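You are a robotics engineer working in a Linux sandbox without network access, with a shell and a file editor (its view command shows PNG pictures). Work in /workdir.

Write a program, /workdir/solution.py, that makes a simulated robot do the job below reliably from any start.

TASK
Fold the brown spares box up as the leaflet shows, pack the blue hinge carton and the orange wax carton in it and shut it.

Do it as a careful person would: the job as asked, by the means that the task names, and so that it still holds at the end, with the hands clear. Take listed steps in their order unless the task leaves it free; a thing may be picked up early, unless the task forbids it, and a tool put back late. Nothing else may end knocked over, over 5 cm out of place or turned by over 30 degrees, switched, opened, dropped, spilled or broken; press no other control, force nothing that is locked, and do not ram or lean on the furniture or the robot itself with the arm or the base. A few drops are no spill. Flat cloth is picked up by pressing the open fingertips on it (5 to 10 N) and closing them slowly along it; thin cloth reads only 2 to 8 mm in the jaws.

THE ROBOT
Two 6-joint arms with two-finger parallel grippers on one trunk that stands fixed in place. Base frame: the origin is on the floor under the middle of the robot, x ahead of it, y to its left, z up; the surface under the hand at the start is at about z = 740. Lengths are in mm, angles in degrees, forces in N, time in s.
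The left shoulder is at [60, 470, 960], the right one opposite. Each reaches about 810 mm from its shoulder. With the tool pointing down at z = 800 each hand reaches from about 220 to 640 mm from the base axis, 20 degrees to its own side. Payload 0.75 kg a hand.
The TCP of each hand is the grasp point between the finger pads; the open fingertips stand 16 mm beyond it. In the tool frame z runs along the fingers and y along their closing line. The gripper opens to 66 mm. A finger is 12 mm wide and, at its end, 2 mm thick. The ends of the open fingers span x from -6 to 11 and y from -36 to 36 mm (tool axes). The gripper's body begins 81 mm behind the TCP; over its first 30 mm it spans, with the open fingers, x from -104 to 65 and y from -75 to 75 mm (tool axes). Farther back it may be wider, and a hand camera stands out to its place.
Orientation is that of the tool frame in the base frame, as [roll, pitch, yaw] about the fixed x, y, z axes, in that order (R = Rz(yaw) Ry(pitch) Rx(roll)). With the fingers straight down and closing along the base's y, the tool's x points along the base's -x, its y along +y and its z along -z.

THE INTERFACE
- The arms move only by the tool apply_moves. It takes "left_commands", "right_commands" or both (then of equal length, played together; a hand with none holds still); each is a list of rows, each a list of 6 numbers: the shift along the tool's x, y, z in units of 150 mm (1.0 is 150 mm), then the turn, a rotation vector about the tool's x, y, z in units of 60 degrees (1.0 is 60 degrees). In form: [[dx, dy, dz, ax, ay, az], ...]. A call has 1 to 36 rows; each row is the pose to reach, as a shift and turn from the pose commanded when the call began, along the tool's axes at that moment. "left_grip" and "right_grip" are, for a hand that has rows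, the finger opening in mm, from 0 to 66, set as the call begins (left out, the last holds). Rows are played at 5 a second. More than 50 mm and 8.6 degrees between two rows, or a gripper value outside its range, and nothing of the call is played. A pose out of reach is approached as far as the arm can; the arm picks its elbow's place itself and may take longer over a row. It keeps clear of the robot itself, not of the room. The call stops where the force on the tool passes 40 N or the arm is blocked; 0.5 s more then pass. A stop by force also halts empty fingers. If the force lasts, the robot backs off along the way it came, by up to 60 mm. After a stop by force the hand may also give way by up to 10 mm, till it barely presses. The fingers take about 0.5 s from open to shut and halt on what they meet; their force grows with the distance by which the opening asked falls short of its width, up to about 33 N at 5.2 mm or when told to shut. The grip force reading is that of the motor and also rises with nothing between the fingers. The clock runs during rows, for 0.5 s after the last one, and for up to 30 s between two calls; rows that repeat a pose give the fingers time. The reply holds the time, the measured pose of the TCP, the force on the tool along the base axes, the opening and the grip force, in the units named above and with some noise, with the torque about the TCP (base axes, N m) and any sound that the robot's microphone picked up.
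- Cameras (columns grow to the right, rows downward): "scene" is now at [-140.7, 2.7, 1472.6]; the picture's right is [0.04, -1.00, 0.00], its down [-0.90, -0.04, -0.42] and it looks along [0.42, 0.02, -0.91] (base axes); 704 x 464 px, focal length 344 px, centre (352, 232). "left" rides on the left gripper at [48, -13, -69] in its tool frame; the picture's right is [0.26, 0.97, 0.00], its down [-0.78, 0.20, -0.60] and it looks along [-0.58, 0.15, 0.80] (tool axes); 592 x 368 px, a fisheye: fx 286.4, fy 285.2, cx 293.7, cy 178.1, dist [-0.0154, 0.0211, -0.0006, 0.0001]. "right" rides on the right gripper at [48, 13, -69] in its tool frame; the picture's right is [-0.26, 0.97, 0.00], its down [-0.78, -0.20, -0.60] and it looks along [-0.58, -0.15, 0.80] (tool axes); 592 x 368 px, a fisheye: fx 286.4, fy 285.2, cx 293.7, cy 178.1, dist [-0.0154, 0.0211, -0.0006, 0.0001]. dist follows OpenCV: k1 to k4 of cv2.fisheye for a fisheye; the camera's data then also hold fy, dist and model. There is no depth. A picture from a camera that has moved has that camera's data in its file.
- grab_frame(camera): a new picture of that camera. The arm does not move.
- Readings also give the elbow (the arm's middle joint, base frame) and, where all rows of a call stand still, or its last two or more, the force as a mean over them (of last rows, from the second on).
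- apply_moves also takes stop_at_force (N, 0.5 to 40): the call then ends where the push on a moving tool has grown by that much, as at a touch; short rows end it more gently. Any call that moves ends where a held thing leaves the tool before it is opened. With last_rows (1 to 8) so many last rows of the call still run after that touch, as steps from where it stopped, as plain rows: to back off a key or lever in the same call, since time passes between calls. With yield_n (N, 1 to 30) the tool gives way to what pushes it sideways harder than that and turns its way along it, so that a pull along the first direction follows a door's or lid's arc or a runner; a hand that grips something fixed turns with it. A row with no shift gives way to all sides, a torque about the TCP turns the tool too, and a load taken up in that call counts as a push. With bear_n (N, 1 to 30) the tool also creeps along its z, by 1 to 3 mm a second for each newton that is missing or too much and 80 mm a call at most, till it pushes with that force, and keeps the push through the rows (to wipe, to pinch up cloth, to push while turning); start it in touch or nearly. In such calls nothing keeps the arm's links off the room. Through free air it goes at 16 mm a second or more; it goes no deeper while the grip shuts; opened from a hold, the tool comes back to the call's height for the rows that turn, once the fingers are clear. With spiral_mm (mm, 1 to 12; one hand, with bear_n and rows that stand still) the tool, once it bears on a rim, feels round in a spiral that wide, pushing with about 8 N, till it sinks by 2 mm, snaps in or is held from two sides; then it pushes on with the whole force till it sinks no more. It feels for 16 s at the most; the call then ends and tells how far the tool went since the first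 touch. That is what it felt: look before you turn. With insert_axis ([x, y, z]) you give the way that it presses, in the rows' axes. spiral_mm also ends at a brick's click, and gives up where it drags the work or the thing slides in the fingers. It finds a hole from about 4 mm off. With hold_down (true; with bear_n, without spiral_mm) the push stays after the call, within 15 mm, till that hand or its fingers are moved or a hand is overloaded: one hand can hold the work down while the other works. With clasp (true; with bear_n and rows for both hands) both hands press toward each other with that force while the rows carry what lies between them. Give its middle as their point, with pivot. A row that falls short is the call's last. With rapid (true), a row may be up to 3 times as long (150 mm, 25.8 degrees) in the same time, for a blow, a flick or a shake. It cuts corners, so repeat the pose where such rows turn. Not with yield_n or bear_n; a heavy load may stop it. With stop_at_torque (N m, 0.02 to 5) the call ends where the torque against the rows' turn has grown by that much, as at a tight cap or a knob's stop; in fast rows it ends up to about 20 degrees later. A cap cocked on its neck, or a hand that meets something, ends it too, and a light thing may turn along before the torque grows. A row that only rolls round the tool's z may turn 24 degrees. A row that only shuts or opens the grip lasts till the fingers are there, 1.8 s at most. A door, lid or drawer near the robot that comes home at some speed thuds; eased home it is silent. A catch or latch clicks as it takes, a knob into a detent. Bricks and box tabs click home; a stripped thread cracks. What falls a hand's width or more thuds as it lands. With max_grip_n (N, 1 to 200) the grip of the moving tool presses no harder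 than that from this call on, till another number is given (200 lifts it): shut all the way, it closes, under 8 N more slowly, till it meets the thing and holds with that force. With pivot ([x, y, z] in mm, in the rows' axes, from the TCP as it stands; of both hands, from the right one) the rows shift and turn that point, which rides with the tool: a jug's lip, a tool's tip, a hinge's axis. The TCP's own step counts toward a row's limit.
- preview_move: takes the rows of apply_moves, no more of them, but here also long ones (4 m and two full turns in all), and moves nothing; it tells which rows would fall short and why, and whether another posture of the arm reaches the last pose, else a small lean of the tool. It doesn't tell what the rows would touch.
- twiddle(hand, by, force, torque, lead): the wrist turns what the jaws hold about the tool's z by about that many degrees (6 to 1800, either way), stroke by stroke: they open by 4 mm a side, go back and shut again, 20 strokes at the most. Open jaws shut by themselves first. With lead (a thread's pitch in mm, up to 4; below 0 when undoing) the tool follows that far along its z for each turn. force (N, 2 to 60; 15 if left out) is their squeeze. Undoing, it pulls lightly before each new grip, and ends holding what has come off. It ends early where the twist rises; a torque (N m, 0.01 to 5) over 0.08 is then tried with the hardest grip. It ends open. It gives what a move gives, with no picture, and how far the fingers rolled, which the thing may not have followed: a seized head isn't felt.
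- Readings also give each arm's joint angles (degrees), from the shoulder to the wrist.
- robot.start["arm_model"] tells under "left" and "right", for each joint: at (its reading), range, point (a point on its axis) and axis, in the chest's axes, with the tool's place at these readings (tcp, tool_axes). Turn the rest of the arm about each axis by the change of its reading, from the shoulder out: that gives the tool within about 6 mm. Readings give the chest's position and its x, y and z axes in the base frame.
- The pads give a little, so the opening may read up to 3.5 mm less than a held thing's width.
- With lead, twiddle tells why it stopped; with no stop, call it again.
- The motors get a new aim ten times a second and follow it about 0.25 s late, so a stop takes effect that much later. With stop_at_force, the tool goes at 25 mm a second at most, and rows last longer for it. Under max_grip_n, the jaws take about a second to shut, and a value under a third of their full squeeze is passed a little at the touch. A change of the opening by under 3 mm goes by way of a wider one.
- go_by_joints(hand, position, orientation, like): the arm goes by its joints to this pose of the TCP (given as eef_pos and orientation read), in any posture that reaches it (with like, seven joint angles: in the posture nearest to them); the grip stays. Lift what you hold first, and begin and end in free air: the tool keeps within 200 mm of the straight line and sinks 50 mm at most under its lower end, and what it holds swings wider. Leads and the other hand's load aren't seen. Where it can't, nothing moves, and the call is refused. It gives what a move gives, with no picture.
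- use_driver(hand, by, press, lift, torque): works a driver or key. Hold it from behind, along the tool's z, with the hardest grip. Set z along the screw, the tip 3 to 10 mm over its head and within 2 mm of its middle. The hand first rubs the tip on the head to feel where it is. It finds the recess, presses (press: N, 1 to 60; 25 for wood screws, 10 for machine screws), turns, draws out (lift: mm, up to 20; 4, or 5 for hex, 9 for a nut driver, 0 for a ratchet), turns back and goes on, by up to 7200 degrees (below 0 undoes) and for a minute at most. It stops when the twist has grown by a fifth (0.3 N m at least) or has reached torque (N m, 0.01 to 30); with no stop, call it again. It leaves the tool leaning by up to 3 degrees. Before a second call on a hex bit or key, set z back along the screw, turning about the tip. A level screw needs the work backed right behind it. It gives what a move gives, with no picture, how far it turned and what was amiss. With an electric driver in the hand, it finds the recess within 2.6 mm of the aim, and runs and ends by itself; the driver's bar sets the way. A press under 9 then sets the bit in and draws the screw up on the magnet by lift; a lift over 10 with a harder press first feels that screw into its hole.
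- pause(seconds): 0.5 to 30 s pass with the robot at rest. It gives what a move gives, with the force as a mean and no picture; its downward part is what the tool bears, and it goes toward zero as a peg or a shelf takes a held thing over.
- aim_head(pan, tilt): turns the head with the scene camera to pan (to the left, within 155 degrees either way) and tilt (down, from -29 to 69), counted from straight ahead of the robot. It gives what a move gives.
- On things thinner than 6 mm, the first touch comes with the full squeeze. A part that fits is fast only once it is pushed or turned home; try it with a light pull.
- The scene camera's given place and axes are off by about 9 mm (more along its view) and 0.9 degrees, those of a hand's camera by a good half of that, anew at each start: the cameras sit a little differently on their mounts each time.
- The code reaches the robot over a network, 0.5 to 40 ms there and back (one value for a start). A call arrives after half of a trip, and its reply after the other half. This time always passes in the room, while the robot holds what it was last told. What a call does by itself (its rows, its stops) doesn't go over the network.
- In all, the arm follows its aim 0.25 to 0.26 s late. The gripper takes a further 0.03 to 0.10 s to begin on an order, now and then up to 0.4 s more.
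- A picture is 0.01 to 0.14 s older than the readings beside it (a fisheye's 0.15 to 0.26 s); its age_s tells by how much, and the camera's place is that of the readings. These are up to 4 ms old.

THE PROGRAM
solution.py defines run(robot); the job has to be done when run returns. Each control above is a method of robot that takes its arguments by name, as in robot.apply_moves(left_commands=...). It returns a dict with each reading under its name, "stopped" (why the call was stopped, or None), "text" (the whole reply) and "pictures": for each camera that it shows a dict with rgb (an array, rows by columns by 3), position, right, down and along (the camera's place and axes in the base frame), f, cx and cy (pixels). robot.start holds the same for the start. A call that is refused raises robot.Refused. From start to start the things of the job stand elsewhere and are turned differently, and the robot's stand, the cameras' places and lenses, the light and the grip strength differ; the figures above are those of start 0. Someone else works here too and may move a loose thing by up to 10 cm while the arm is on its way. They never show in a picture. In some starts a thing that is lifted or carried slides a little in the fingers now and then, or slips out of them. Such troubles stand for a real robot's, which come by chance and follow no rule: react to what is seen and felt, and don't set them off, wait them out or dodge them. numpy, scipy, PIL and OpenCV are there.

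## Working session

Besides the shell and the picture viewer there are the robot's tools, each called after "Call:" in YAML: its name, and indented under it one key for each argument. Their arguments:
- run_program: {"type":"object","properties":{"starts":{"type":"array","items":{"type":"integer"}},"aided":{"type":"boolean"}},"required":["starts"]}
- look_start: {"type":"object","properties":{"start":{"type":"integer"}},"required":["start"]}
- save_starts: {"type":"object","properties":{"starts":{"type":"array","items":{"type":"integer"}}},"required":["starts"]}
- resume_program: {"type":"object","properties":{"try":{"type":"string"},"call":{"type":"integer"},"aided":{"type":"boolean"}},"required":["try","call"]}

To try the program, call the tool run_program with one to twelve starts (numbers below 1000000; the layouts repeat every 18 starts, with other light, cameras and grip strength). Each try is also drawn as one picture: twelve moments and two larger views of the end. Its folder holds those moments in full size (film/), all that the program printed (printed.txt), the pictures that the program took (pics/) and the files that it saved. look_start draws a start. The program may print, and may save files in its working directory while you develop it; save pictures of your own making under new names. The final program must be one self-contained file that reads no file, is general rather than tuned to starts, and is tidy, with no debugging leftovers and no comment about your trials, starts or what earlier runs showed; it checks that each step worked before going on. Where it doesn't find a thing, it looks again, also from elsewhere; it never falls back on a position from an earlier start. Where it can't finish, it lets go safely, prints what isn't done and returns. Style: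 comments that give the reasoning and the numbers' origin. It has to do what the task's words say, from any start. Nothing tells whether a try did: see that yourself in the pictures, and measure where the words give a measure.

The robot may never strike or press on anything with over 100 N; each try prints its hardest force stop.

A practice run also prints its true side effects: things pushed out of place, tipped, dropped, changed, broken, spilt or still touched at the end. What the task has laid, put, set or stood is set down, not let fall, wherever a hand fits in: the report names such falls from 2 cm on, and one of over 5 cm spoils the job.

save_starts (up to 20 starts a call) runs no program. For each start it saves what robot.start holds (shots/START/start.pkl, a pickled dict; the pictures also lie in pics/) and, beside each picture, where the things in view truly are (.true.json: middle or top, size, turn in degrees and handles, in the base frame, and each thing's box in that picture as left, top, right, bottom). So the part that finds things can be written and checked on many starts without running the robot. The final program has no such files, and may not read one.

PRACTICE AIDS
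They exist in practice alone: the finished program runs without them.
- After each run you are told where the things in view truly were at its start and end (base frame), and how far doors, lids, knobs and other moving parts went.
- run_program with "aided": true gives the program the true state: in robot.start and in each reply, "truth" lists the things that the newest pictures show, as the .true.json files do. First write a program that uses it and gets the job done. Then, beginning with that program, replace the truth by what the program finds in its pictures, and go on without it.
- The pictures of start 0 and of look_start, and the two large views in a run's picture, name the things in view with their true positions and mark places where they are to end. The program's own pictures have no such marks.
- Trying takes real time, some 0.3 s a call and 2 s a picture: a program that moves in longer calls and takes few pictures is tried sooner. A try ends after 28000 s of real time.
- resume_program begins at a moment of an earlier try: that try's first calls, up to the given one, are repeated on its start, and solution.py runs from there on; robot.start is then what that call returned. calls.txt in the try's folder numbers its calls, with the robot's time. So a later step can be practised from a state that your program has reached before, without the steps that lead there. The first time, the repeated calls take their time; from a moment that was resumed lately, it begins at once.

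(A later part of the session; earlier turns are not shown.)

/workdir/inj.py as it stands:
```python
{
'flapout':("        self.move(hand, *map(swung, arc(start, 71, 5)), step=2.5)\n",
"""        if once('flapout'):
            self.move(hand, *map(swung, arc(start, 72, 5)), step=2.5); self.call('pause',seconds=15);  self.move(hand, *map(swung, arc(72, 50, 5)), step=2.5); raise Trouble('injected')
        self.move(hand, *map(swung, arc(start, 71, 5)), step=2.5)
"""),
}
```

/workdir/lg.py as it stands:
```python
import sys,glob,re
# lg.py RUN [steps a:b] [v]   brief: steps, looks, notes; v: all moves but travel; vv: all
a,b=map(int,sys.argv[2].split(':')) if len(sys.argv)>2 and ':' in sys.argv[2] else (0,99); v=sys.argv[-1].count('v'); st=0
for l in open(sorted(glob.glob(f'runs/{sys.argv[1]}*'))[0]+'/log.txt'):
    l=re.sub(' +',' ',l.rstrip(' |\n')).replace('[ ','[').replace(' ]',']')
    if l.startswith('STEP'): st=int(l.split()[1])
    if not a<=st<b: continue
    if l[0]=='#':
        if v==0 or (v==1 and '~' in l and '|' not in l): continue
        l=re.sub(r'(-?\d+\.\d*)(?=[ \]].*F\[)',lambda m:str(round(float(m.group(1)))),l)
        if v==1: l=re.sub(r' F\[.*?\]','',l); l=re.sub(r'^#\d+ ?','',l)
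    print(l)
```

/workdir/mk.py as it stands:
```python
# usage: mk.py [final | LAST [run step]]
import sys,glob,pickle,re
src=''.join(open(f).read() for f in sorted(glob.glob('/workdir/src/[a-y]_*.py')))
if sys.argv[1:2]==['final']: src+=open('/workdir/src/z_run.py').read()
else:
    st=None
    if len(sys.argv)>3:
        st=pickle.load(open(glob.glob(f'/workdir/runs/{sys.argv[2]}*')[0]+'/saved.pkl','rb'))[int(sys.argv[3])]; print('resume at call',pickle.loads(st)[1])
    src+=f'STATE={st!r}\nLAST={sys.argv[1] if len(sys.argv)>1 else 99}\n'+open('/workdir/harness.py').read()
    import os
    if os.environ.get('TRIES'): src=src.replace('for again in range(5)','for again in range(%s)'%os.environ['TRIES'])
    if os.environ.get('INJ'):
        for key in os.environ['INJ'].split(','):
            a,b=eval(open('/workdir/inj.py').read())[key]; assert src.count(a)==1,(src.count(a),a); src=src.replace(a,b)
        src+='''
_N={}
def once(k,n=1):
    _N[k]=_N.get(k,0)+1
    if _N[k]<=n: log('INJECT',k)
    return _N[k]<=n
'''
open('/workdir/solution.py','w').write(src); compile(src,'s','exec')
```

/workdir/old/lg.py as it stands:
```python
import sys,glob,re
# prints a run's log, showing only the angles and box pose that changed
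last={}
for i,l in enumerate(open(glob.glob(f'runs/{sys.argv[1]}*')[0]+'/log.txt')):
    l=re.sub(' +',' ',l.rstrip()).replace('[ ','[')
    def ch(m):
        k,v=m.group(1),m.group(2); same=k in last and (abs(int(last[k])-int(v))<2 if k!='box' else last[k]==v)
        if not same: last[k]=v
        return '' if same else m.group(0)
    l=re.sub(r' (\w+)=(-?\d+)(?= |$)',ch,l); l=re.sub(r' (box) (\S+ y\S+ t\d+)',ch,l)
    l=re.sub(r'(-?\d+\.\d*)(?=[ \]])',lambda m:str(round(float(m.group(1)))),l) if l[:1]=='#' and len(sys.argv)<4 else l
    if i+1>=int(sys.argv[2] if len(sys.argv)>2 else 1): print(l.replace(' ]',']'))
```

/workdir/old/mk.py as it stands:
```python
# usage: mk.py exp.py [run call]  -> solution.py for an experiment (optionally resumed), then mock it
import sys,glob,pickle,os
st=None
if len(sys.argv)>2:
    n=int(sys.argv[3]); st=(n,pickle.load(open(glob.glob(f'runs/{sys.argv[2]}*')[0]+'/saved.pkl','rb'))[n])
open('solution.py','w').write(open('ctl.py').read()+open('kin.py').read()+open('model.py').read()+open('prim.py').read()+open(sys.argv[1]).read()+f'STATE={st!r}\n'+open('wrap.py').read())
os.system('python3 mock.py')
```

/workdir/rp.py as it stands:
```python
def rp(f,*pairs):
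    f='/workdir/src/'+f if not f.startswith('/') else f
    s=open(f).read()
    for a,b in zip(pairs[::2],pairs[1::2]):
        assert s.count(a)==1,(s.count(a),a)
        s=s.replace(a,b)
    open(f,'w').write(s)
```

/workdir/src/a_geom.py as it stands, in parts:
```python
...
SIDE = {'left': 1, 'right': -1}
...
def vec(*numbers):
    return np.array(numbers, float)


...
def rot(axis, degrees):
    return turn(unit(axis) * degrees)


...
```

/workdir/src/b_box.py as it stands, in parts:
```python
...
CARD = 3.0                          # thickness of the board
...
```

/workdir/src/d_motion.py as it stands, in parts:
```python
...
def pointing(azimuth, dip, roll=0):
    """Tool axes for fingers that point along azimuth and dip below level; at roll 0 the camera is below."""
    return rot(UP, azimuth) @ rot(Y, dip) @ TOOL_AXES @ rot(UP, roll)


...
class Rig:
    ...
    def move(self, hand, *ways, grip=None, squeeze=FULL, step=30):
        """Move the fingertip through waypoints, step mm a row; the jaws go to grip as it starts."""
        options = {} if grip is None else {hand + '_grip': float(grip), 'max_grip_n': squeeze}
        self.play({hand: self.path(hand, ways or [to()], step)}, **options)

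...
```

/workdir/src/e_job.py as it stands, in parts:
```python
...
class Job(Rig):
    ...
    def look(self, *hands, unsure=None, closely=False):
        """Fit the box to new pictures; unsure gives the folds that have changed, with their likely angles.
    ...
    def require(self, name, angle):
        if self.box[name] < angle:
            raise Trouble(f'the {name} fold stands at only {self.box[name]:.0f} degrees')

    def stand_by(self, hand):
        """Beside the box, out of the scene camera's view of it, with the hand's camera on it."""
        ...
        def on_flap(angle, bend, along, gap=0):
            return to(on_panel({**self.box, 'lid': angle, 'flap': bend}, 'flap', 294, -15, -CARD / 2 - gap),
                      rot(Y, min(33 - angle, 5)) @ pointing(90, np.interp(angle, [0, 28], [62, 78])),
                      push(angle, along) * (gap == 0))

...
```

```bash
cd /workdir && cat src/c_vision.py
```

```text
# ----------------------------------------------------------------------------- finding the box

COLOUR_STEP, DARK_LINE, ANY_EDGE = range(3)
DIRECTIONS = 24                     # edge directions told apart, 15 degrees each


def line_maps(rgb):
    """How much each pixel looks like each kind of line, for each direction of its normal.

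    Board and wooden table are about equally bright, but the table is yellower. That tint,
    log G - 0.6 log R - 0.4 log B, does not change in shadow. It steps by about 0.03 at a cut
    edge; a crease is about 6 % darker than the board; faces at an angle differ by 12 % or more.
    These typical values give 1 in the maps."""
    logs = np.log(rgb.astype(np.float32) + 5)
    light, tint = logs.mean(-1), logs @ np.float32([-0.6, 1, -0.4])
    maps = np.empty((3, DIRECTIONS) + light.shape, np.float32)
    y, x = np.mgrid[-9:10, -9:10]
    for k in range(DIRECTIONS // 2):
        angle = 360 * k / DIRECTIONS
        across, along = (x * cos(angle) + y * sin(angle)) / 1.15, (y * cos(angle) - x * sin(angle)) / 3.5
        bell = np.exp(-(across ** 2 + along ** 2) / 2)
        step, ridge = across * bell, (across ** 2 - np.average(across ** 2, weights=bell)) * bell
        step, ridge = (2 * kernel / np.abs(kernel).sum() for kernel in (step, ridge))
        tint_step = cv2.filter2D(tint, -1, step) / 0.03
        light_step = np.abs(cv2.filter2D(light, -1, step)) / 0.12
        dark = cv2.filter2D(light, -1, ridge) / 0.04 - light_step
        both_ways = slice(k, None, DIRECTIONS // 2)
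        maps[COLOUR_STEP, both_ways] = tint_step, -tint_step
        maps[DARK_LINE, both_ways] = dark
        maps[ANY_EDGE, both_ways] = np.maximum(np.hypot(light_step, tint_step), dark / 2)
    return maps


def stated_pose(picture):
    axes = np.array([picture['right'], picture['down'], picture['along']]).T
    return vec(*picture['position']), Rotation.from_matrix(axes).as_matrix()


class View:
    """A picture, the best known pose of its camera, and spheres that cover the arms in it."""

    def __init__(self, picture, pose, spheres):
        self.picture, self.pose = picture, pose
        # The spheres are kept in the camera's frame, where its own hand stays put.
        spheres = spheres[np.linalg.norm(spheres[:, :3] - pose[0], axis=1) > spheres[:, 3]]
        self.middles, self.radii = (spheres[:, :3] - pose[0]) @ pose[1], spheres[:, 3]
        self.fisheye = picture.get('model') == 'fisheye'
        # Halved, a hand camera's pixel covers about 2 mm of the box, as the scene camera's does.
        self.scale = 0.5 if self.fisheye else 1
        self.rgb = cv2.resize(np.ascontiguousarray(picture['rgb']), None, fx=self.scale, fy=self.scale,
                              interpolation=cv2.INTER_AREA)
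        self.size = vec(*self.rgb.shape[1::-1])
        self.maps, self.lenient = line_maps(self.rgb), {}

    def pixels(self, points, pose=None):
        eye, R = pose or self.pose
        local, lens = (points - eye) @ R, self.picture
        if self.fisheye:
            radius = np.hypot(local[..., :1], local[..., 1:2]) + 1e-9
            angle = np.arctan2(radius, local[..., 2:])
            flat = local[..., :2] / radius * angle * np.polyval([*lens['dist'][::-1], 1], angle ** 2)
        else:
            flat = local[..., :2] / local[..., 2:]
        return (flat * (lens['f'], lens.get('fy', lens['f'])) + (lens['cx'], lens['cy'])) * self.scale - 0.5

    def open_to(self, points, pose=None):
        """Whether points are well inside the picture and not behind the robot."""
        eye, R = pose or self.pose
        off_centre = np.abs(self.pixels(points, pose) - self.size / 2)
        inside = (off_centre < self.size / 2 - 8).all(1) & (np.linalg.norm(off_centre, axis=1) < self.size[0] / 2)
        rays, reach = unit(points - eye), np.linalg.norm(points - eye, axis=1)
        along = rays @ R @ self.middles.T
        miss = (self.middles ** 2).sum(1) - along ** 2
        behind_arm = ((miss < self.radii ** 2) & (along > 0) & (along < reach[:, None] + 10)).any(1)
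        # The chest plate reaches to x = 170 and up to z = 840.
        height_at_plate = eye[2] + (170 - eye[0]) * rays[:, 2] / (rays[:, 0] + 1e-9)
        behind_chest = (points[:, 0] < 185) | ((eye[0] < 170) & (height_at_plate < 855))
        return inside & ~behind_arm & ~behind_chest

    def expected(self, shape, pose=None):
        """The marks that should show: their numbers, their places on the blank, their kinds of
        line, and +1 or -1 as their panel shows its inner or its outer face."""
        eye = (pose or self.pose)[0]
        every = np.arange(len(MARK_PANEL))
        cut, crease, gap = (MARK_SORT == sort for sort in (CUT, CREASE, GAP))
        sight = np.einsum('nij,ni->nj', shape.turns[MARK_PANEL], eye - shape.points(every, MARK_PLACE))
        sense, outside = np.sign(sight[:, 2]), (sight * MARK_NORMAL).sum(1)
        fold = np.clip(shape.folds[MARK_PANEL], -100, 100) * crease
        # A cut edge shows its far corner against the background where its cut face is in sight,
        # else its near one. A crease shows its inner corner if both inner faces are in sight.
        inner = (sense > 0) & (sight[:, 2] * cos(fold) - outside * sin(fold) > 0)
        face = np.select([cut, gap, inner], [-sense * np.sign(outside), 0.7, 1], -1) * CARD / 2
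        local = MARK_PLACE + face[:, None] * (UP - MARK_NORMAL * (sin(fold / 2) / cos(fold / 2))[:, None])
        points = shape.points(every, local)
        lying = (points[:, 2] < TABLE + 5) & (shape.turns[MARK_PANEL, 2, 2] > cos(10))
        kind = np.select([~cut & (np.abs(fold) < 10), lying], [DARK_LINE, COLOUR_STEP], ANY_EDGE)
        # Far or foreshortened marks are thinned out to about one in 3 pixels.
        spacing = np.linalg.norm(self.pixels(shape.points(every, local + 10 * MARK_TANGENT), pose)
                                 - self.pixels(points, pose), axis=1)
        distinct = np.where(gap, lying & (spacing > 5), every * 0.618 % 1 < spacing / 3) & ~(lying & MARK_BLURRED)
        seen = distinct & self.open_to(points, pose) & ~shape.hides(eye, points)
        return every[seen], local[seen], kind[seen], sense[seen]

    def lines(self, shape, marks, local, sense, pose=None):
        """Pixel and outward normal in the picture of each mark."""
        points = shape.points(marks, local)
        pixels = self.pixels(points, pose)
        along = unit(self.pixels(points + shape.directions(marks, MARK_TANGENT[marks]), pose) - pixels)
        return pixels, along[:, ::-1] * (-1, 1) * sense[:, None]

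    def profiles(self, kind, pixels, normals, offsets, twist=0):
        """Each mark's line map across the mark, for its own direction or one twist steps off it."""
        probes = pixels[:, None] + offsets[:, None] * normals[:, None]
        layer = kind * DIRECTIONS + (direction_numbers(normals) + twist) % DIRECTIONS
        return map_coordinates(self.maps.reshape(-1, *self.rgb.shape[:2]),
                               [layer[:, None] + 0 * offsets, probes[..., 1], probes[..., 0]], order=1)

    def match(self, shape, span, pose=None):
        """For each expected mark the strongest fitting line within span pixels across it."""
        marks, local, kind, sense = self.expected(shape, pose)
        pixels, normals = self.lines(shape, marks, local, sense, pose)
        offsets = np.arange(-span - 1.5, span + 1.6, 0.25)
        profiles = self.profiles(kind, pixels, normals, offsets)
        # A parabola through the values a pixel to either side places the peak between pixels.
        best, rows = profiles[:, 4:-4].argmax(1) + 4, np.arange(len(marks))
        before, peak, after = (profiles[rows, best + k] for k in (-4, 0, 4))
        shift = offsets[best] + (after - before) / (4 * peak - 2 * before - 2 * after + 1e-9)
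        found = (peak > 0.35) & (peak > before) & (peak > after) & (np.abs(shift) < span)
        return marks[found], local[found], sense[found], (pixels + shift[:, None] * normals)[found], len(marks)

    def misfit(self, shape, matched, pose=None):
        marks, local, sense, found, _ = matched
        pixels, normals = self.lines(shape, marks, local, sense, pose)
        return ((found - pixels) * normals).sum(1)

    def agreement(self, box, pose=None):
        """How many marks have their line within a pixel, and how many should show."""
        matched = self.match(Shape(box), 3, pose)
        return int((np.abs(self.misfit(Shape(box), matched, pose)) < 1).sum()), matched[-1]

    def support(self, box, name, pose):
        """How well the picture supports the angle of one fold, in marks; a mark on nothing costs 0.2.

        Grain and shading also raise the line maps. So a line counts only by what it has more than
        2 pixels to either side and than turned by 30 degrees. Marks that fall on one line share it."""
        shape = Shape(box)
        marks, local, kind, sense = self.expected(shape, pose)
        (pixels, normals), offsets = self.lines(shape, marks, local, sense, pose), np.arange(-2, 2.1, 0.5)
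        own, *rivals = (self.profiles(kind, pixels, normals, offsets + aside, twist)
                        for aside, twist in ((0, 0), (2, 0), (-2, 0), (0, 2), (0, -2)))
        support = (np.clip(2 * (own - np.max(rivals, 0)), 0, 1) * np.exp(-(offsets / 1.2) ** 2 / 2)).max(1)
        own_crease = (MARK_PANEL[marks] == NAMES.index(name)) & (MARK_SORT[marks] == CREASE)
        gaps = pixels - pixels[:, None]
        distances = (gaps ** 2).sum(2) / 9 + (gaps * normals).sum(2) ** 2 / 2
        sharing = (np.exp(-distances / 2) * (np.abs(normals @ normals.T) > cos(25))).sum(1)
        return ((support - 0.2) / sharing)[~own_crease].sum()

    def lenient_maps(self, slack):
        """Line maps that forgive slack pixels; capped, and zero on average over any clutter."""
        if slack not in self.lenient:
            disc = cv2.getStructuringElement(cv2.MORPH_ELLIPSE, (2 * slack + 1,) * 2)
            maps = [cv2.dilate(np.clip(m, 0, 1.2), disc) for m in self.maps.reshape(-1, *self.rgb.shape[:2])]
            self.lenient = {slack: np.reshape([m - cv2.blur(m, (25, 25)) for m in maps], self.maps.shape)}
        return self.lenient[slack]

    def scores(self, box, slack, shifts=np.zeros((1, 3)), panels=NAMES):
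        """How well the picture supports these panels at each shift; a mark on nothing costs 0.1."""
        shape = Shape(box)
        expected = self.expected(shape)
        wanted = np.isin(NAMES, panels)[MARK_PANEL[expected[0]]]
        marks, local, kind, sense = (part[wanted] for part in expected)
        direction = direction_numbers(self.lines(shape, marks, local, sense)[1])
        pixels = self.pixels(shape.points(marks, local) + shifts[:, None])
        column, row = np.clip(pixels + 0.5, 0, self.size - 1).astype(int).transpose(2, 0, 1)
        return (self.lenient_maps(slack)[kind, direction, row, column] - 0.1).sum(1)


def direction_numbers(normals):
    return np.rint(np.arctan2(normals[:, 1], normals[:, 0]) / (2 * np.pi) * DIRECTIONS).astype(int) % DIRECTIONS


def search_place(views, box, reach, swing, panels=NAMES):
    """Try the box all over a square on the table and a range of yaws, coarsely and then finely."""
    for reach, swing, step, slack in ((reach, swing, 8, 2), (9, 3, 3, 1)):
        grid = np.arange(-(reach // step), reach // step + 1) * step
        shifts = np.array([vec(x, y, 0) for x in grid for y in grid])
        # At the blank's rim, 230 mm out, a yaw step of step / 4 degrees is as long as a grid step.
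        yaws = box['yaw'] + np.linspace(-swing, swing, 2 * int(np.ceil(4 * swing / step)) + 1)
        scores = np.array([sum(view.scores({**box, 'yaw': yaw}, slack, shifts, panels) for view in views)
                           for yaw in yaws])
        i, j = np.unravel_index(scores.argmax(), scores.shape)
        box = {**box, 'x': box['x'] + shifts[j, 0], 'y': box['y'] + shifts[j, 1], 'yaw': yaws[i]}
    return box


def search_fold(views, poses, box, name):
    """Try one fold at all angles; each 40 degrees from the expected one needs one more mark's support."""
    expected = box.get(name, 0)
    angles = np.arange(-72 if 'ear' in name else -12, 125, 1.5 if name in ('back', 'lid') else 3)
    scores = [sum(view.support({**box, name: angle}, name, pose) for view, pose in zip(views, poses))
              for angle in angles]
    return {**box, name: angles[np.argmax(scores - np.abs(angles - expected) / 40)]}


def adjust(views, build, spread, spans, start=None):
    """Least-squares fit of numbers x, a priori 0 +- spread, to the lines in the views.

    build(x) gives the box state and each view's camera pose. Lines are matched anew for each
    span; the Cauchy loss keeps shadows and wood grain from pulling."""
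    x = np.zeros(len(spread)) if start is None else start
    for span in spans:
        box, poses = build(x)
        matches = [view.match(Shape(box), span, pose) for view, pose in zip(views, poses)]

        def residuals(x):
            box, poses = build(x)
            shape = Shape(box)
            misfits = np.concatenate([view.misfit(shape, matched, pose)
                                      for view, matched, pose in zip(views, matches, poses)])
            return np.r_[np.sign(misfits) * np.sqrt(np.log1p((4 * misfits / span) ** 2)), x / spread]

        x = least_squares(residuals, x, x_scale=spread, max_nfev=12, ftol=1e-4).x
    return x


def camera_on_box(view, box, pose):
    """The camera pose near the given one at which the picture fits the box best."""
    change = adjust([view], lambda x: (box, [nudged(pose, x)]), vec(15, 15, 15, 3, 3, 3), (7, 4, 3, 2))
    return nudged(pose, change)


def refine(views, box, folds, spans):
    """Fit the box's place and these folds; gives the box state and each view's camera pose."""
    keys, frame = ['x', 'y', 'yaw', *folds], box_frame(box)

    def build(x):
        return ({**box, **{key: box[key] + change for key, change in zip(keys, x)}},
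                [compose(nudged(frame, change), relative(frame, view.pose))
                 for view, change in zip(views, x[len(keys):].reshape(-1, 6))])

    # Calibration on the flat blank leaves each camera a little free to swing round the box.
    spread = np.r_[np.full(len(keys), 3.), np.tile([0.5, 0.5, 0.5, 0.3, 0.3, 0.1], len(views))]
    return build(adjust(views, build, spread, spans))


def fit_box(views, box, unsure):
    """The box state near the given one that fits the views, and the share of marks that agree with it."""
    box, poses = refine(views, box, [], (4,))
    for name in unsure:
        box = search_fold(views, poses, box, name)
    # The long walls and the lid keep creeping by a few degrees; all else rests or is locked.
    creeping = [name for name in ('front', 'back', 'lid') if name in box and name not in unsure]
    box, poses = refine(views, box, unsure + creeping, (4, 2.5, 2))
    agreeing, showing = np.sum([view.agreement(box, pose) for view, pose in zip(views, poses)], 0)
    return box, agreeing / max(showing, 60)


def follow(views, expected, unsure):
    """Fit the box where it is expected; while that fits poorly, also nearby, and as far off as someone
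    may have moved it. That search goes by the panels whose folds are known."""
    sure = []
    for name, (parent, _) in PANELS.items():
        if parent is None or parent in sure and name not in unsure:
            sure.append(name)
    best = fit_box(views, expected, unsure)
    for good, reach, swing in ((0.75, 24, 6), (0.6, 136, 40)):
        if best[1] < good:
            moved = search_place(views, expected, reach, swing, sure)
            best = max(best, fit_box(views, moved, unsure), key=lambda fit: fit[1])
    return best


# ----------------------------------------------------------------------------- finding the cartons

# Each carton's hand, its size, and the weights on log R, G, B that tell it from wood and board,
# with about half of its difference from them as the threshold.
CARTONS = {'blue hinge carton': ('left', vec(100, 52, 19), (-1, 0, 1.15), 0.58),
           'orange wax carton': ('right', vec(90, 45, 18), (1.1, -1, 0), 0.27)}
CELL = 2.0                          # mm per cell of the top view


def find_carton(view, name, box, base=TABLE):
    """The carton's x, y and yaw if it lies flat at height base, and how well its outline fits (0 to 1).

    The picture is redrawn as a top view of the plane of the carton's top. There the carton
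    covers its top face and its foot as seen through that plane."""
    _, size, weights, threshold = CARTONS[name]
    corner, top, eye = vec(170, -660), base + size[2], view.pose[0]
    cells = np.stack(np.meshgrid(np.arange(280), np.arange(660)), -1)
    points = np.dstack([corner + cells * CELL, np.full(cells.shape[:2], top)])
    colour = np.log(view.rgb + np.float32(5)) @ np.float32(weights)
    colour = cv2.remap(colour, view.pixels(points).astype(np.float32), None, cv2.INTER_LINEAR)
    sparse = points[::2, ::2].reshape(-1, 3)
    visible = (view.open_to(sparse) & ~Shape(box).hides(eye, sparse)).reshape(330, 140).repeat(2, 0).repeat(2, 1)
    if not visible.any():
        return None, 0
    distance = np.linalg.norm(points - box_frame(box)[0], axis=-1)
    near_box = visible & (distance <= np.median(distance[visible]))       # mostly table and board
    colour = (colour - np.median(colour[near_box])) / threshold
    # Closing joins the mask up over the carton's white print.
    mask = cv2.morphologyEx((visible & (colour > 1)).astype(np.uint8), cv2.MORPH_CLOSE, np.ones((5, 5)))
    face = np.array([(1, 1), (1, -1), (-1, -1), (-1, 1)]) * size[:2] / 2

    def filled(outline):
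        hull = cv2.convexHull(np.rint(outline * 16).astype(np.int32))
        return (cv2.fillConvexPoly(np.zeros_like(mask), hull, 1, shift=4) > 0) & visible

    def mismatch(place, blob):
        upper = place[:2] + face @ rot(UP, place[2])[:2, :2].T
        lower = upper + (eye[:2] - upper) * size[2] / (eye[2] - base)
        model = filled((np.vstack([upper, lower]) - corner) / CELL)
        return 1 - np.count_nonzero(model & blob) / np.count_nonzero(model | blob)

    best = None, 0
    for contour in cv2.findContours(mask, cv2.RETR_EXTERNAL, cv2.CHAIN_APPROX_SIMPLE)[0]:
        blob = filled(contour[:, 0])
        area = np.count_nonzero(blob) * CELL ** 2 / (size[0] * size[1])
        if 0.55 < area < 2.5 and np.percentile(colour[blob], 85) > 1.35:
            start = min((vec(*points[blob].mean(0)[:2], yaw) for yaw in range(0, 180, 10)),
                        key=lambda place: mismatch(place, blob))
            fit = minimize(mismatch, start, args=(blob,), method='Nelder-Mead',
                           options={'initial_simplex': start + 8 * np.eye(4, 3), 'xatol': 0.3, 'fatol': 0.01})
            if 1 - fit.fun > best[1]:
                best = dict(zip(('x', 'y', 'yaw'), fit.x)), 1 - fit.fun
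    return best
```

```bash
cd /workdir && python3 - <<'E'
from rp import rp
rp('e_job.py',"""        self.move(hand, on_flap(max(lid, 14), flap + 8, 2), on_flap(max(lid, 22), max(flap + 16, 90), 4),
                  on_flap(28, 117, 5), step=4)
        if lid > 25:
            self.stand_by('left')
        self.look('left', unsure={'lid': 26, 'flap': 118})
""","""        self.move(hand, on_flap(max(lid, 14), flap + 8, 2), on_flap(max(lid + 3, 22), max(flap + 16, 90), 4),
                  on_flap(max(lid + 5, 28), 117, 5), step=4)
        if lid > 25:
            self.stand_by('left')
        self.look('left', unsure={'lid': max(lid, 25), 'flap': 118})
        self.require('flap', 100)
""")
E
python3 mock.py 99 3 | tail -3; INJ=flapout TRIES=3 python3 mk.py 99 066_start3 19
```

```text
  366 r set_down:7 pack:26 f+-oran 3 f+-floor 8 f--floor 8
  378 l clamp_front:12 fold_flap:3 f--blue 15
layout 3 454 calls 114 pics 899 s
resume at call 459
```

Call:
resume_program:
  try: "066_start3"
  call: 459
  aided: true

```text
start 3: the program ran to its end; ended at 1028 s after 88 calls; force stops 0; side effects: none; picture: runs/073_start3/film.png
truly, at the start (base frame, mm): brown spares box middle [304.0, 30.0, 741.0], turned -93.0 degrees; blue hinge carton middle [433.0, 365.0, 749.0], turned 136.0 degrees; brown spares box inside top [308.0, 30.0, 743.0], turned -93.0 degrees; orange wax carton middle [458.0, -264.0, 749.0], turned 51.0 degrees; brown spares box left wall top middle [314.0, 205.0, 741.0], turned to 0.0 degrees (shut 90.0, open 0.0); brown spares box left outer wall middle [312.0, 170.0, 741.0], turned to 0.0 degrees (shut 90.0, open 0.0); brown spares box left back ear middle [408.0, 159.0, 741.0], turned to 0.0 degrees (shut 90.0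, open 0.0); brown spares box left inner wall middle [316.0, 239.0, 741.0], turned to 0.0 degrees (shut 90.0, open 0.0); brown spares box right outer wall middle [296.0, -110.0, 741.0], turned to 0.0 degrees (shut 90.0, open 0.0); brown spares box right back ear middle [392.0, -110.0, 741.0], turned to 0.0 degrees (shut 90.0, open 0.0); brown spares box right wall top middle [294.0, -144.0, 741.0], turned to 0.0 degrees (shut 90.0, open 0.0); brown spares box right inner wall middle [292.0, -179.0, 741.0], turned to 0.0 degrees (shut 90.0, open 0.0); brown spares box right front ear middle [199.0, -99.0, 741.0], turned to -0.0 degrees (shut 90.0, open 0.0); brown spares box left front ear middle [215.0, 170.0, 741.0], turned to -0.0 degrees (shut 90.0, open 0.0); brown spares box left lid wing middle [507.0, 139.0, 741.0], turned to 0.0 degrees (shut 90.0, open 0.0); brown spares box back wall middle [402.0, 24.0, 741.0], turned to -0.0 degrees (shut 90.0, open 0.0)
truly, at the end (base frame, mm): brown spares box middle [434.0, 4.0, 741.0], turned -78.0 degrees; blue hinge carton middle [425.0, 41.0, 752.0], turned -168.0 degrees; brown spares box inside top [438.0, 5.0, 743.0], turned -78.0 degrees; orange wax carton middle [445.0, -34.0, 752.0], turned 13.0 degrees; brown spares box left lid wing middle [415.0, 100.0, 834.0], turned to 87.8 degrees (shut 90.0, open 0.0); brown spares box left wall top middle [413.0, 107.0, 805.0], turned to 80.3 degrees (shut 90.0, open 0.0); brown spares box right lid wing middle [454.0, -91.0, 834.0], turned to 88.2 degrees (shut 90.0, open 0.0); brown spares box right wall top middle [455.0, -99.0, 805.0], turned to 81.6 degrees (shut 90.0, open 0.0); brown spares box left outer wall middle [412.0, 111.0, 773.0], turned to 89.6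 degrees (shut 90.0, open 0.0); brown spares box left inner wall middle [413.0, 104.0, 775.0], turned to 99.0 degrees (shut 90.0, open 0.0); brown spares box right outer wall middle [456.0, -102.0, 773.0], turned to 89.6 degrees (shut 90.0, open 0.0); brown spares box right inner wall middle [454.0, -95.0, 774.0], turned to 97.7 degrees (shut 90.0, open 0.0); brown spares box tuck flap middle [382.0, -6.0, 880.0], turned to 73.4 degrees (shut 90.0, open 0.0); brown spares box lid middle [452.0, 8.0, 849.0], turned to 45.0 degrees (shut 90.0, open 0.0); brown spares box front wall middle [369.0, -9.0, 773.0], turned to 91.0 degrees (shut 90.0, open 0.0); brown spares box back wall middle [498.0, 18.0, 773.0], turned to 91.2 degrees (shut 90.0, open 0.0)
truly, parts that move: brown spares box left wall top turns from 90 (shut) to 0 (open) degrees: 0 at the start, 0 to 80.3 on the way, 80.3 at the end; brown spares box left outer wall turns from 90 (shut) to 0 (open) degrees: 0 at the start, 0 to 90.4 on the way, 89.6 at the end; brown spares box left back ear turns from 90 (shut) to 0 (open) degrees: 0 at the start, 0 to 0 on the way, 0 at the end; brown spares box left inner wall turns from 90 (shut) to 0 (open) degrees: 0 at the start, 0 to 99.3 on the way, 99 at the end; brown spares box right outer wall turns from 90 (shut) to 0 (open) degrees: 0 at the start, 0 to 89.6 on the way, 89.6 at the end; brown spares box right back ear turns from 90 (shut) to 0 (open) degrees: 0 at the start, 0 to 89.6 on the way, 89.6 at the end; brown spares box right wall top turns from 90 (shut) to 0 (open) degrees: 0 at the start, 0 to 81.6 on the way, 81.6 at the end; brown spares box right inner wall turns from 90 (shut) to 0 (open) degrees: 0 at the start, 0 to 97.7 on the way, 97.7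 at the end
Trying to shut the lid: injected
Trying to shut the lid: the flap fold stands at only 87 degrees
Trying to shut the lid: the flap fold stands at only 45 degrees
gave up shut the lid
```

```bash
cd /workdir && python3 lg.py 073 19:20 vv | cut -c1-200 | sed -n 8,90p
```

```text
#470 tuck_flap:19 R[54 -14 227] e[-2 1 1] F[-16 -13 -4] w43.9/0
#472 tuck_flap:21 R[-18 -15 146] e[0 0 -4] F[-6 -6 5] w44.4/1 | x=376 back=91 lid=26 flap=120
LOOK1 #475 [375.8 1.6 -0.2] err [0.2 -3.6 -0.4] lid=26/26 flap=121/120
INJECT flapout
#477 tuck_flap:38 R[-17 -16 90] e[0 -2 -2] F[0 2 6] w44.9/4 | x=374 y=3 rw=89 lid=72 flap=124
#479 tuck_flap:38 R[-2 -16 117] e[-1 -1 -4] F[-7 -10 2] w44.4/3 | x=378 lid=52 flap=119
PRINT Trying to shut the lid: injected
BYJ 480 left back_off
#482 back_off:14 L[-29 288 190] e[0 0 0] F[-2 0 -2] w66.0/0
#483 back_off:15 L[-29 288 190] e[0 0 0] F[-2 0 -2] w66.0/0
#484~stand_by:7 L[-28 288 191] e[-1 0 0] F[-8 1 -2] w66.0/0
BYJ 484 right back_off
#486 back_off:14 R[-24 -13 111] e[-1 1 0] F[-1 -1 0] w60.7/1 | x=387 yaw=1 flap=98
#487 back_off:15 R[-2 -160 236] e[-2 0 0] F[8 10 1] w60.5/0 | lid=45 flap=73
#488~stand_by:7 R[-25 -292 190] e[-1 0 0] F[10 2 -1] w66.0/0
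LOOK2 #492 [386.6 -0.9 0.8] err [0. -5.1 -0.5] lid=43/45 flap=75/73
#493~stand_by:7 L[-32 292 189] e[1 1 -1] F[11 -2 2] w66.0/0
#494~stand_by:7 R[-41 -288 189] e[0 0 -1] F[10 2 0] w66.0/0
LOOK3 #498 [386.3 -0.7 0.8] err [-0.3 -4.8 -0.5] lid=44/45 flap=74/73
#499~press:5 L[-30 132 135] e[-1 2 -2] F[-7 6 1] w0.0/25
#500 press:10 L[-34 107 66] e[1 2 0] F[-6 5 22] w0.0/26
#501~tuck_flap:18 R[-66 -102 179] e[-1 3 1] F[-6 -8 0] w43.9/0
#502 tuck_flap:19 R[-66 -15 149] e[-1 0 0] F[-7 -11 0] w43.9/0
#503 tuck_flap:21 R[-49 -15 106] e[-6 0 -8] F[-5 -1 5] w44.4/1 | lid=54 lw=90 flap=112
#504 let_go:9 L[-26 130 138] e[3 1 1] F[0 0 -8] w0.0/25 | x=404 y=1 yaw=5 lid=58 lw=88 flap=103
#505~stand_by:7 L[-31 290 190] e[1 -1 0] F[10 -3 -3] w66.0/0 | x=411 yaw=6 lid=59 flap=86
LOOK4 #508 [410.9 -1.5 6.3] err [0.1 -3.9 -0.2] lid=59/59 flap=87/86
PRINT Trying to shut the lid: the flap fold stands at only 87 degrees
BYJ 509 left back_off
#511 back_off:14 L[-29 296 190] e[0 0 0] F[0 1 -1] w66.0/0
#512 back_off:15 L[-29 296 190] e[0 0 0] F[1 0 0] w66.0/0
#513~stand_by:7 L[-29 297 189] e[0 0 -1] F[10 -3 1] w66.0/0
BYJ 513 right back_off
#515 back_off:14 R[-44 -16 110] e[0 0 0] F[3 4 -1] w60.0/0 | lid=57 flap=82
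#516 back_off:15 R[1 -161 234] e[1 -1 -1] F[13 9 1] w60.0/0 | lid=45 flap=73
#517~stand_by:7 R[-91 -281 190] e[1 -1 0] F[11 2 -2] w66.0/0
LOOK5 #521 [410.1 -2.8 6.] err [0.1 -4.8 -0.3] lid=44/45 flap=71/73
#522~stand_by:7 L[-30 298 189] e[-1 0 -1] F[6 -2 -1] w66.0/0
#523~stand_by:7 R[-90 -280 190] e[0 -1 0] F[6 0 -3] w66.0/0
LOOK6 #527 [410.2 -3.3 5.9] err [0.2 -5.3 -0.5] lid=44/45 flap=73/73
#528~press:5 L[-29 128 139] e[0 -2 2] F[-4 4 3] w0.0/23
#529 press:10 L[-36 104 68] e[-1 -1 2] F[1 0 17] w0.0/23
#530~tuck_flap:18 R[-66 -104 179] e[-1 1 0] F[-8 -7 -1] w43.9/0
#531 tuck_flap:19 R[-67 -16 149] e[-1 -1 -1] F[-8 -10 -1] w43.9/0
#532 tuck_flap:21 R[-47 -17 106] e[-4 -2 -8] F[-4 -2 5] w44.4/2 | lid=54 lw=93 flap=116
#533 let_go:9 L[-29 130 137] e[1 1 0] F[8 -8 -5] w0.0/24 | x=426 y=3 yaw=11 lid=57 lw=88 flap=100
#534~stand_by:7 L[-30 299 190] e[0 1 0] F[9 -4 -2] w65.8/0 | x=433 yaw=12 lid=59 flap=88
LOOK7 #537 [434.1 0.9 11.5] err [0.1 -4. -0.3] lid=57/59 flap=45/87
PRINT Trying to shut the lid: the flap fold stands at only 45 degrees
BYJ 538 left back_off
#540 back_off:14 L[-25 302 191] e[0 0 0] F[2 -1 -1] w65.8/0 | y=5 flap=85
#541 back_off:15 L[-25 302 191] e[0 0 0] F[1 0 0] w65.8/0
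#542~stand_by:7 L[-24 300 190] e[1 0 0] F[9 -5 -1] w65.8/0
BYJ 542 right back_off
#544 back_off:14 R[-44 -18 111] e[0 0 1] F[3 2 1] w59.8/0 | lid=57 flap=82
#545 back_off:15 R[2 -161 237] e[2 -1 2] F[-11 -5 -2] w59.8/0 | lid=45 flap=73
#546~stand_by:7 R[-140 -268 190] e[1 0 0] F[10 1 -1] w65.8/0
#547~stand_by:7 L[-24 300 190] e[1 0 0] F[6 -3 -1] w65.8/0
PRINT gave up shut the lid
```

```bash
cd /workdir && python3 - <<'E'
from rp import rp
rp('e_job.py',"""        self.move(hand, on_flap(max(lid, 14), flap + 8, 2), on_flap(max(lid + 3, 22), max(flap + 16, 90), 4),
                  on_flap(max(lid + 5, 28), 117, 5), step=4)
        if lid > 25:
            self.stand_by('left')
        self.look('left', unsure={'lid': max(lid, 25), 'flap': 118})
        self.require('flap', 100)
""","""        self.move(hand, on_flap(max(lid, 14), flap + 8, 2), on_flap(max(lid, 22), max(flap + 16, 90), 4),
                  on_flap(max(lid, 28), 117, 5), step=4)
        if lid <= 25:
            self.look('left', unsure={'lid': 26, 'flap': 118})
""",
"""            return rot(Y, -angle) @ vec(-2, 0, -along)
""","""            return rot(Y, -angle) @ vec(np.interp(angle - lid, [0, 13], [1, -2]), 0, -along)
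""",
"self.press('left', -35, 105, 12, 66)","self.press('left', -35, 106, 12, height=66, dip=25)",
"def press(self, hand, u, v, force, height=CARD):","def press(self, hand, u, v, force, height=CARD, dip=51):",
"pointing(-103 * SIDE[hand], 51)","pointing(-103 * SIDE[hand], dip)",
"""        self.look('left', unsure={'lid': 76, 'flap': 100})
""","""        self.stand_by('left')
        self.look('left', unsure={'lid': 76, 'flap': 100})
""")
E
python3 mock.py 99 3 | tail -1; INJ=flapout TRIES=3 python3 mk.py 99 066_start3 19
```

```text
layout 3 456 calls 114 pics 902 s
resume at call 459
```

Call:
resume_program:
  try: "066_start3"
  call: 459
  aided: true

```text
start 3: the program ran to its end; ended at 1003 s after 62 calls; force stops 0; side effects: none; picture: runs/074_start3/film.png
truly, at the start (base frame, mm): brown spares box middle [304.0, 30.0, 741.0], turned -93.0 degrees; blue hinge carton middle [433.0, 365.0, 749.0], turned 136.0 degrees; brown spares box inside top [308.0, 30.0, 743.0], turned -93.0 degrees; orange wax carton middle [458.0, -264.0, 749.0], turned 51.0 degrees; brown spares box left wall top middle [314.0, 205.0, 741.0], turned to 0.0 degrees (shut 90.0, open 0.0); brown spares box left outer wall middle [312.0, 170.0, 741.0], turned to 0.0 degrees (shut 90.0, open 0.0); brown spares box left back ear middle [408.0, 159.0, 741.0], turned to 0.0 degrees (shut 90.0, open 0.0); brown spares box left inner wall middle [316.0, 239.0, 741.0], turned to 0.0 degrees (shut 90.0, open 0.0); brown spares box right outer wall middle [296.0, -110.0, 741.0], turned to 0.0 degrees (shut 90.0, open 0.0); brown spares box right back ear middle [392.0, -110.0, 741.0], turned to 0.0 degrees (shut 90.0, open 0.0); brown spares box right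 wall top middle [294.0, -144.0, 741.0], turned to 0.0 degrees (shut 90.0, open 0.0); brown spares box right inner wall middle [292.0, -179.0, 741.0], turned to 0.0 degrees (shut 90.0, open 0.0); brown spares box right front ear middle [199.0, -99.0, 741.0], turned to -0.0 degrees (shut 90.0, open 0.0); brown spares box left front ear middle [215.0, 170.0, 741.0], turned to -0.0 degrees (shut 90.0, open 0.0); brown spares box left lid wing middle [507.0, 139.0, 741.0], turned to 0.0 degrees (shut 90.0, open 0.0); brown spares box back wall middle [402.0, 24.0, 741.0], turned to -0.0 degrees (shut 90.0, open 0.0)
truly, at the end (base frame, mm): brown spares box left wall top middle [384.0, 110.0, 805.0], turned to 80.2 degrees (shut 90.0, open 0.0); brown spares box right wall top middle [391.0, -100.0, 805.0], turned to 81.6 degrees (shut 90.0, open 0.0); brown spares box left outer wall middle [383.0, 114.0, 773.0], turned to 89.6 degrees (shut 90.0, open 0.0); brown spares box right outer wall middle [391.0, -103.0, 773.0], turned to 89.6 degrees (shut 90.0, open 0.0); brown spares box left inner wall middle [384.0, 107.0, 775.0], turned to 99.1 degrees (shut 90.0, open 0.0); brown spares box right inner wall middle [391.0, -96.0, 774.0], turned to 97.7 degrees (shut 90.0, open 0.0); brown spares box lid middle [387.0, 5.0, 802.0], turned to 90.8 degrees (shut 90.0, open 0.0); brown spares box front wall middle [320.0, 3.0, 773.0], turned to 89.2 degrees (shut 90.0, open 0.0)
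truly, parts that move: brown spares box left wall top turns from 90 (shut) to 0 (open) degrees: 0 at the start, 0 to 80.2 on the way, 80.2 at the end; brown spares box left outer wall turns from 90 (shut) to 0 (open) degrees: 0 at the start, 0 to 90.4 on the way, 89.6 at the end; brown spares box left back ear turns from 90 (shut) to 0 (open) degrees: 0 at the start, 0 to 0 on the way, 0 at the end; brown spares box left inner wall turns from 90 (shut) to 0 (open) degrees: 0 at the start, 0 to 99.3 on the way, 99.1 at the end; brown spares box right outer wall turns from 90 (shut) to 0 (open) degrees: 0 at the start, 0 to 89.6 on the way, 89.6 at the end; brown spares box right back ear turns from 90 (shut) to 0 (open) degrees: 0 at the start, 0 to 89.6 on the way, 89.6 at the end; brown spares box right wall top turns from 90 (shut) to 0 (open) degrees: 0 at the start, 0 to 81.6 on the way, 81.6 at the end; brown spares box right inner wall turns from 90 (shut) to 0 (open) degrees: 0 at the start, 0 to 97.7 on the way, 97.7 at the end
Trying to shut the lid: injected
DONE
```

```bash
cd /workdir && python3 lg.py 074 19:20 vv | cut -c1-200 | sed -n 8,90p
```

```text
#470 tuck_flap:19 R[54 -14 227] e[-1 1 1] F[-15 -13 -4] w43.9/0
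#472 tuck_flap:21 R[-19 -15 147] e[-1 0 -3] F[-5 -4 7] w44.4/2 | x=375 back=91 lid=26 flap=120
LOOK1 #475 [374.5 1.1 -0.6] err [-0.3 -4.1 -0.6] lid=25/26 flap=121/120
INJECT flapout
#477 tuck_flap:36 R[-15 -15 90] e[2 -1 -2] F[1 1 5] w46.3/0 | x=377 yaw=1 rw=89 lid=72 flap=118
#479 tuck_flap:36 R[-2 -15 117] e[-2 -1 -4] F[-8 -11 3] w44.4/2 | x=381 lid=54 flap=112
PRINT Trying to shut the lid: injected
BYJ 480 left back_off
#482 back_off:14 L[-29 289 190] e[0 0 0] F[-3 0 -2] w66.0/0
#483 back_off:15 L[-29 289 190] e[0 0 0] F[-1 0 -3] w66.0/0
#484~stand_by:7 L[-28 289 190] e[-1 0 0] F[-8 1 -2] w66.0/0
BYJ 484 right back_off
#486 back_off:14 R[-24 -13 111] e[-1 1 0] F[-1 -2 -1] w60.7/0 | x=386 yaw=2 flap=95
#487 back_off:15 R[-2 -160 236] e[-2 0 1] F[9 10 1] w60.5/0 | lid=45 flap=73
#488~stand_by:7 R[-21 -291 190] e[0 0 0] F[9 3 -3] w65.5/0
LOOK2 #492 [386.1 0.7 1.5] err [-0.3 -4.5 -0.4] lid=43/45 flap=76/73
#493~stand_by:7 L[-28 291 189] e[0 1 -1] F[10 -2 -1] w66.0/0
#494~stand_by:7 R[-43 -290 189] e[0 0 -1] F[11 1 -1] w65.5/0
LOOK3 #498 [386.6 0.4 1.5] err [0.2 -4.9 -0.4] lid=44/45 flap=74/73
#499~press:5 L[-27 141 123] e[0 -1 0] F[-8 3 4] w0.0/26
#500 press:10 L[-29 107 67] e[6 1 1] F[-7 6 23] w0.0/26
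#501~tuck_flap:18 R[-65 -101 179] e[0 4 0] F[-6 -7 -1] w43.4/0
BYJ 501 right travel
#503 tuck_flap:19 R[-65 -15 149] e[0 0 0] F[-8 -11 -1] w43.4/0
#504 tuck_flap:21 R[-37 -16 122] e[1 -1 -2] F[-12 -11 4] w44.2/2 | lid=48 flap=123
#505 tuck_flap:37 R[-23 -15 91] e[-5 0 -3] F[-2 0 5] w43.7/1 | lid=74 flap=112
#506 tuck_flap:40 R[-23 -15 86] e[-3 1 0] F[-5 -7 5] w43.9/1 | lid=76 flap=100
#507 tuck_flap:43 R[-19 -16 84] e[1 0 -2] F[-6 -10 3] w49.9/0
#508 tuck_flap:43 R[-19 -18 85] e[1 -2 -1] F[-9 -10 2] w58.1/1
#509 let_go:9 L[-27 142 122] e[0 0 -1] F[9 -4 -8] w0.0/26
#510~stand_by:7 L[-29 289 189] e[0 -1 -1] F[9 -3 0] w65.8/0
LOOK4 #513 [387.4 0.9 1.8] err [0.3 -4.2 -0.3] lid=75/77 flap=95/100
#514 shut_lid:17 R[-22 -18 63] e[2 -3 -1] F[-7 -9 10] w57.6/0 | front=89 lid=91 flap=89
#516 shut_lid:19 R[-22 -17 155] e[2 -2 0] F[2 3 -6] w57.8/0
#517~stand_by:7 R[-46 -289 190] e[0 0 0] F[11 2 -1] w66.0/0
LOOK5 #521 [387.3 1. 1.7] err [0.1 -4.2 -0.4] lid=87/91 lw=90/89 rw=90/89
PRINT DONE
```

```bash
cd /workdir; python3 mock.py 99 13 14 15 17 | grep -E "layout|Try|Error|gave"; python3 mk.py 99
```

```text
layout 13 473 calls 119 pics 929 s
layout 14 455 calls 114 pics 903 s
layout 15 454 calls 114 pics 903 s
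layout 17 457 calls 114 pics 912 s
```

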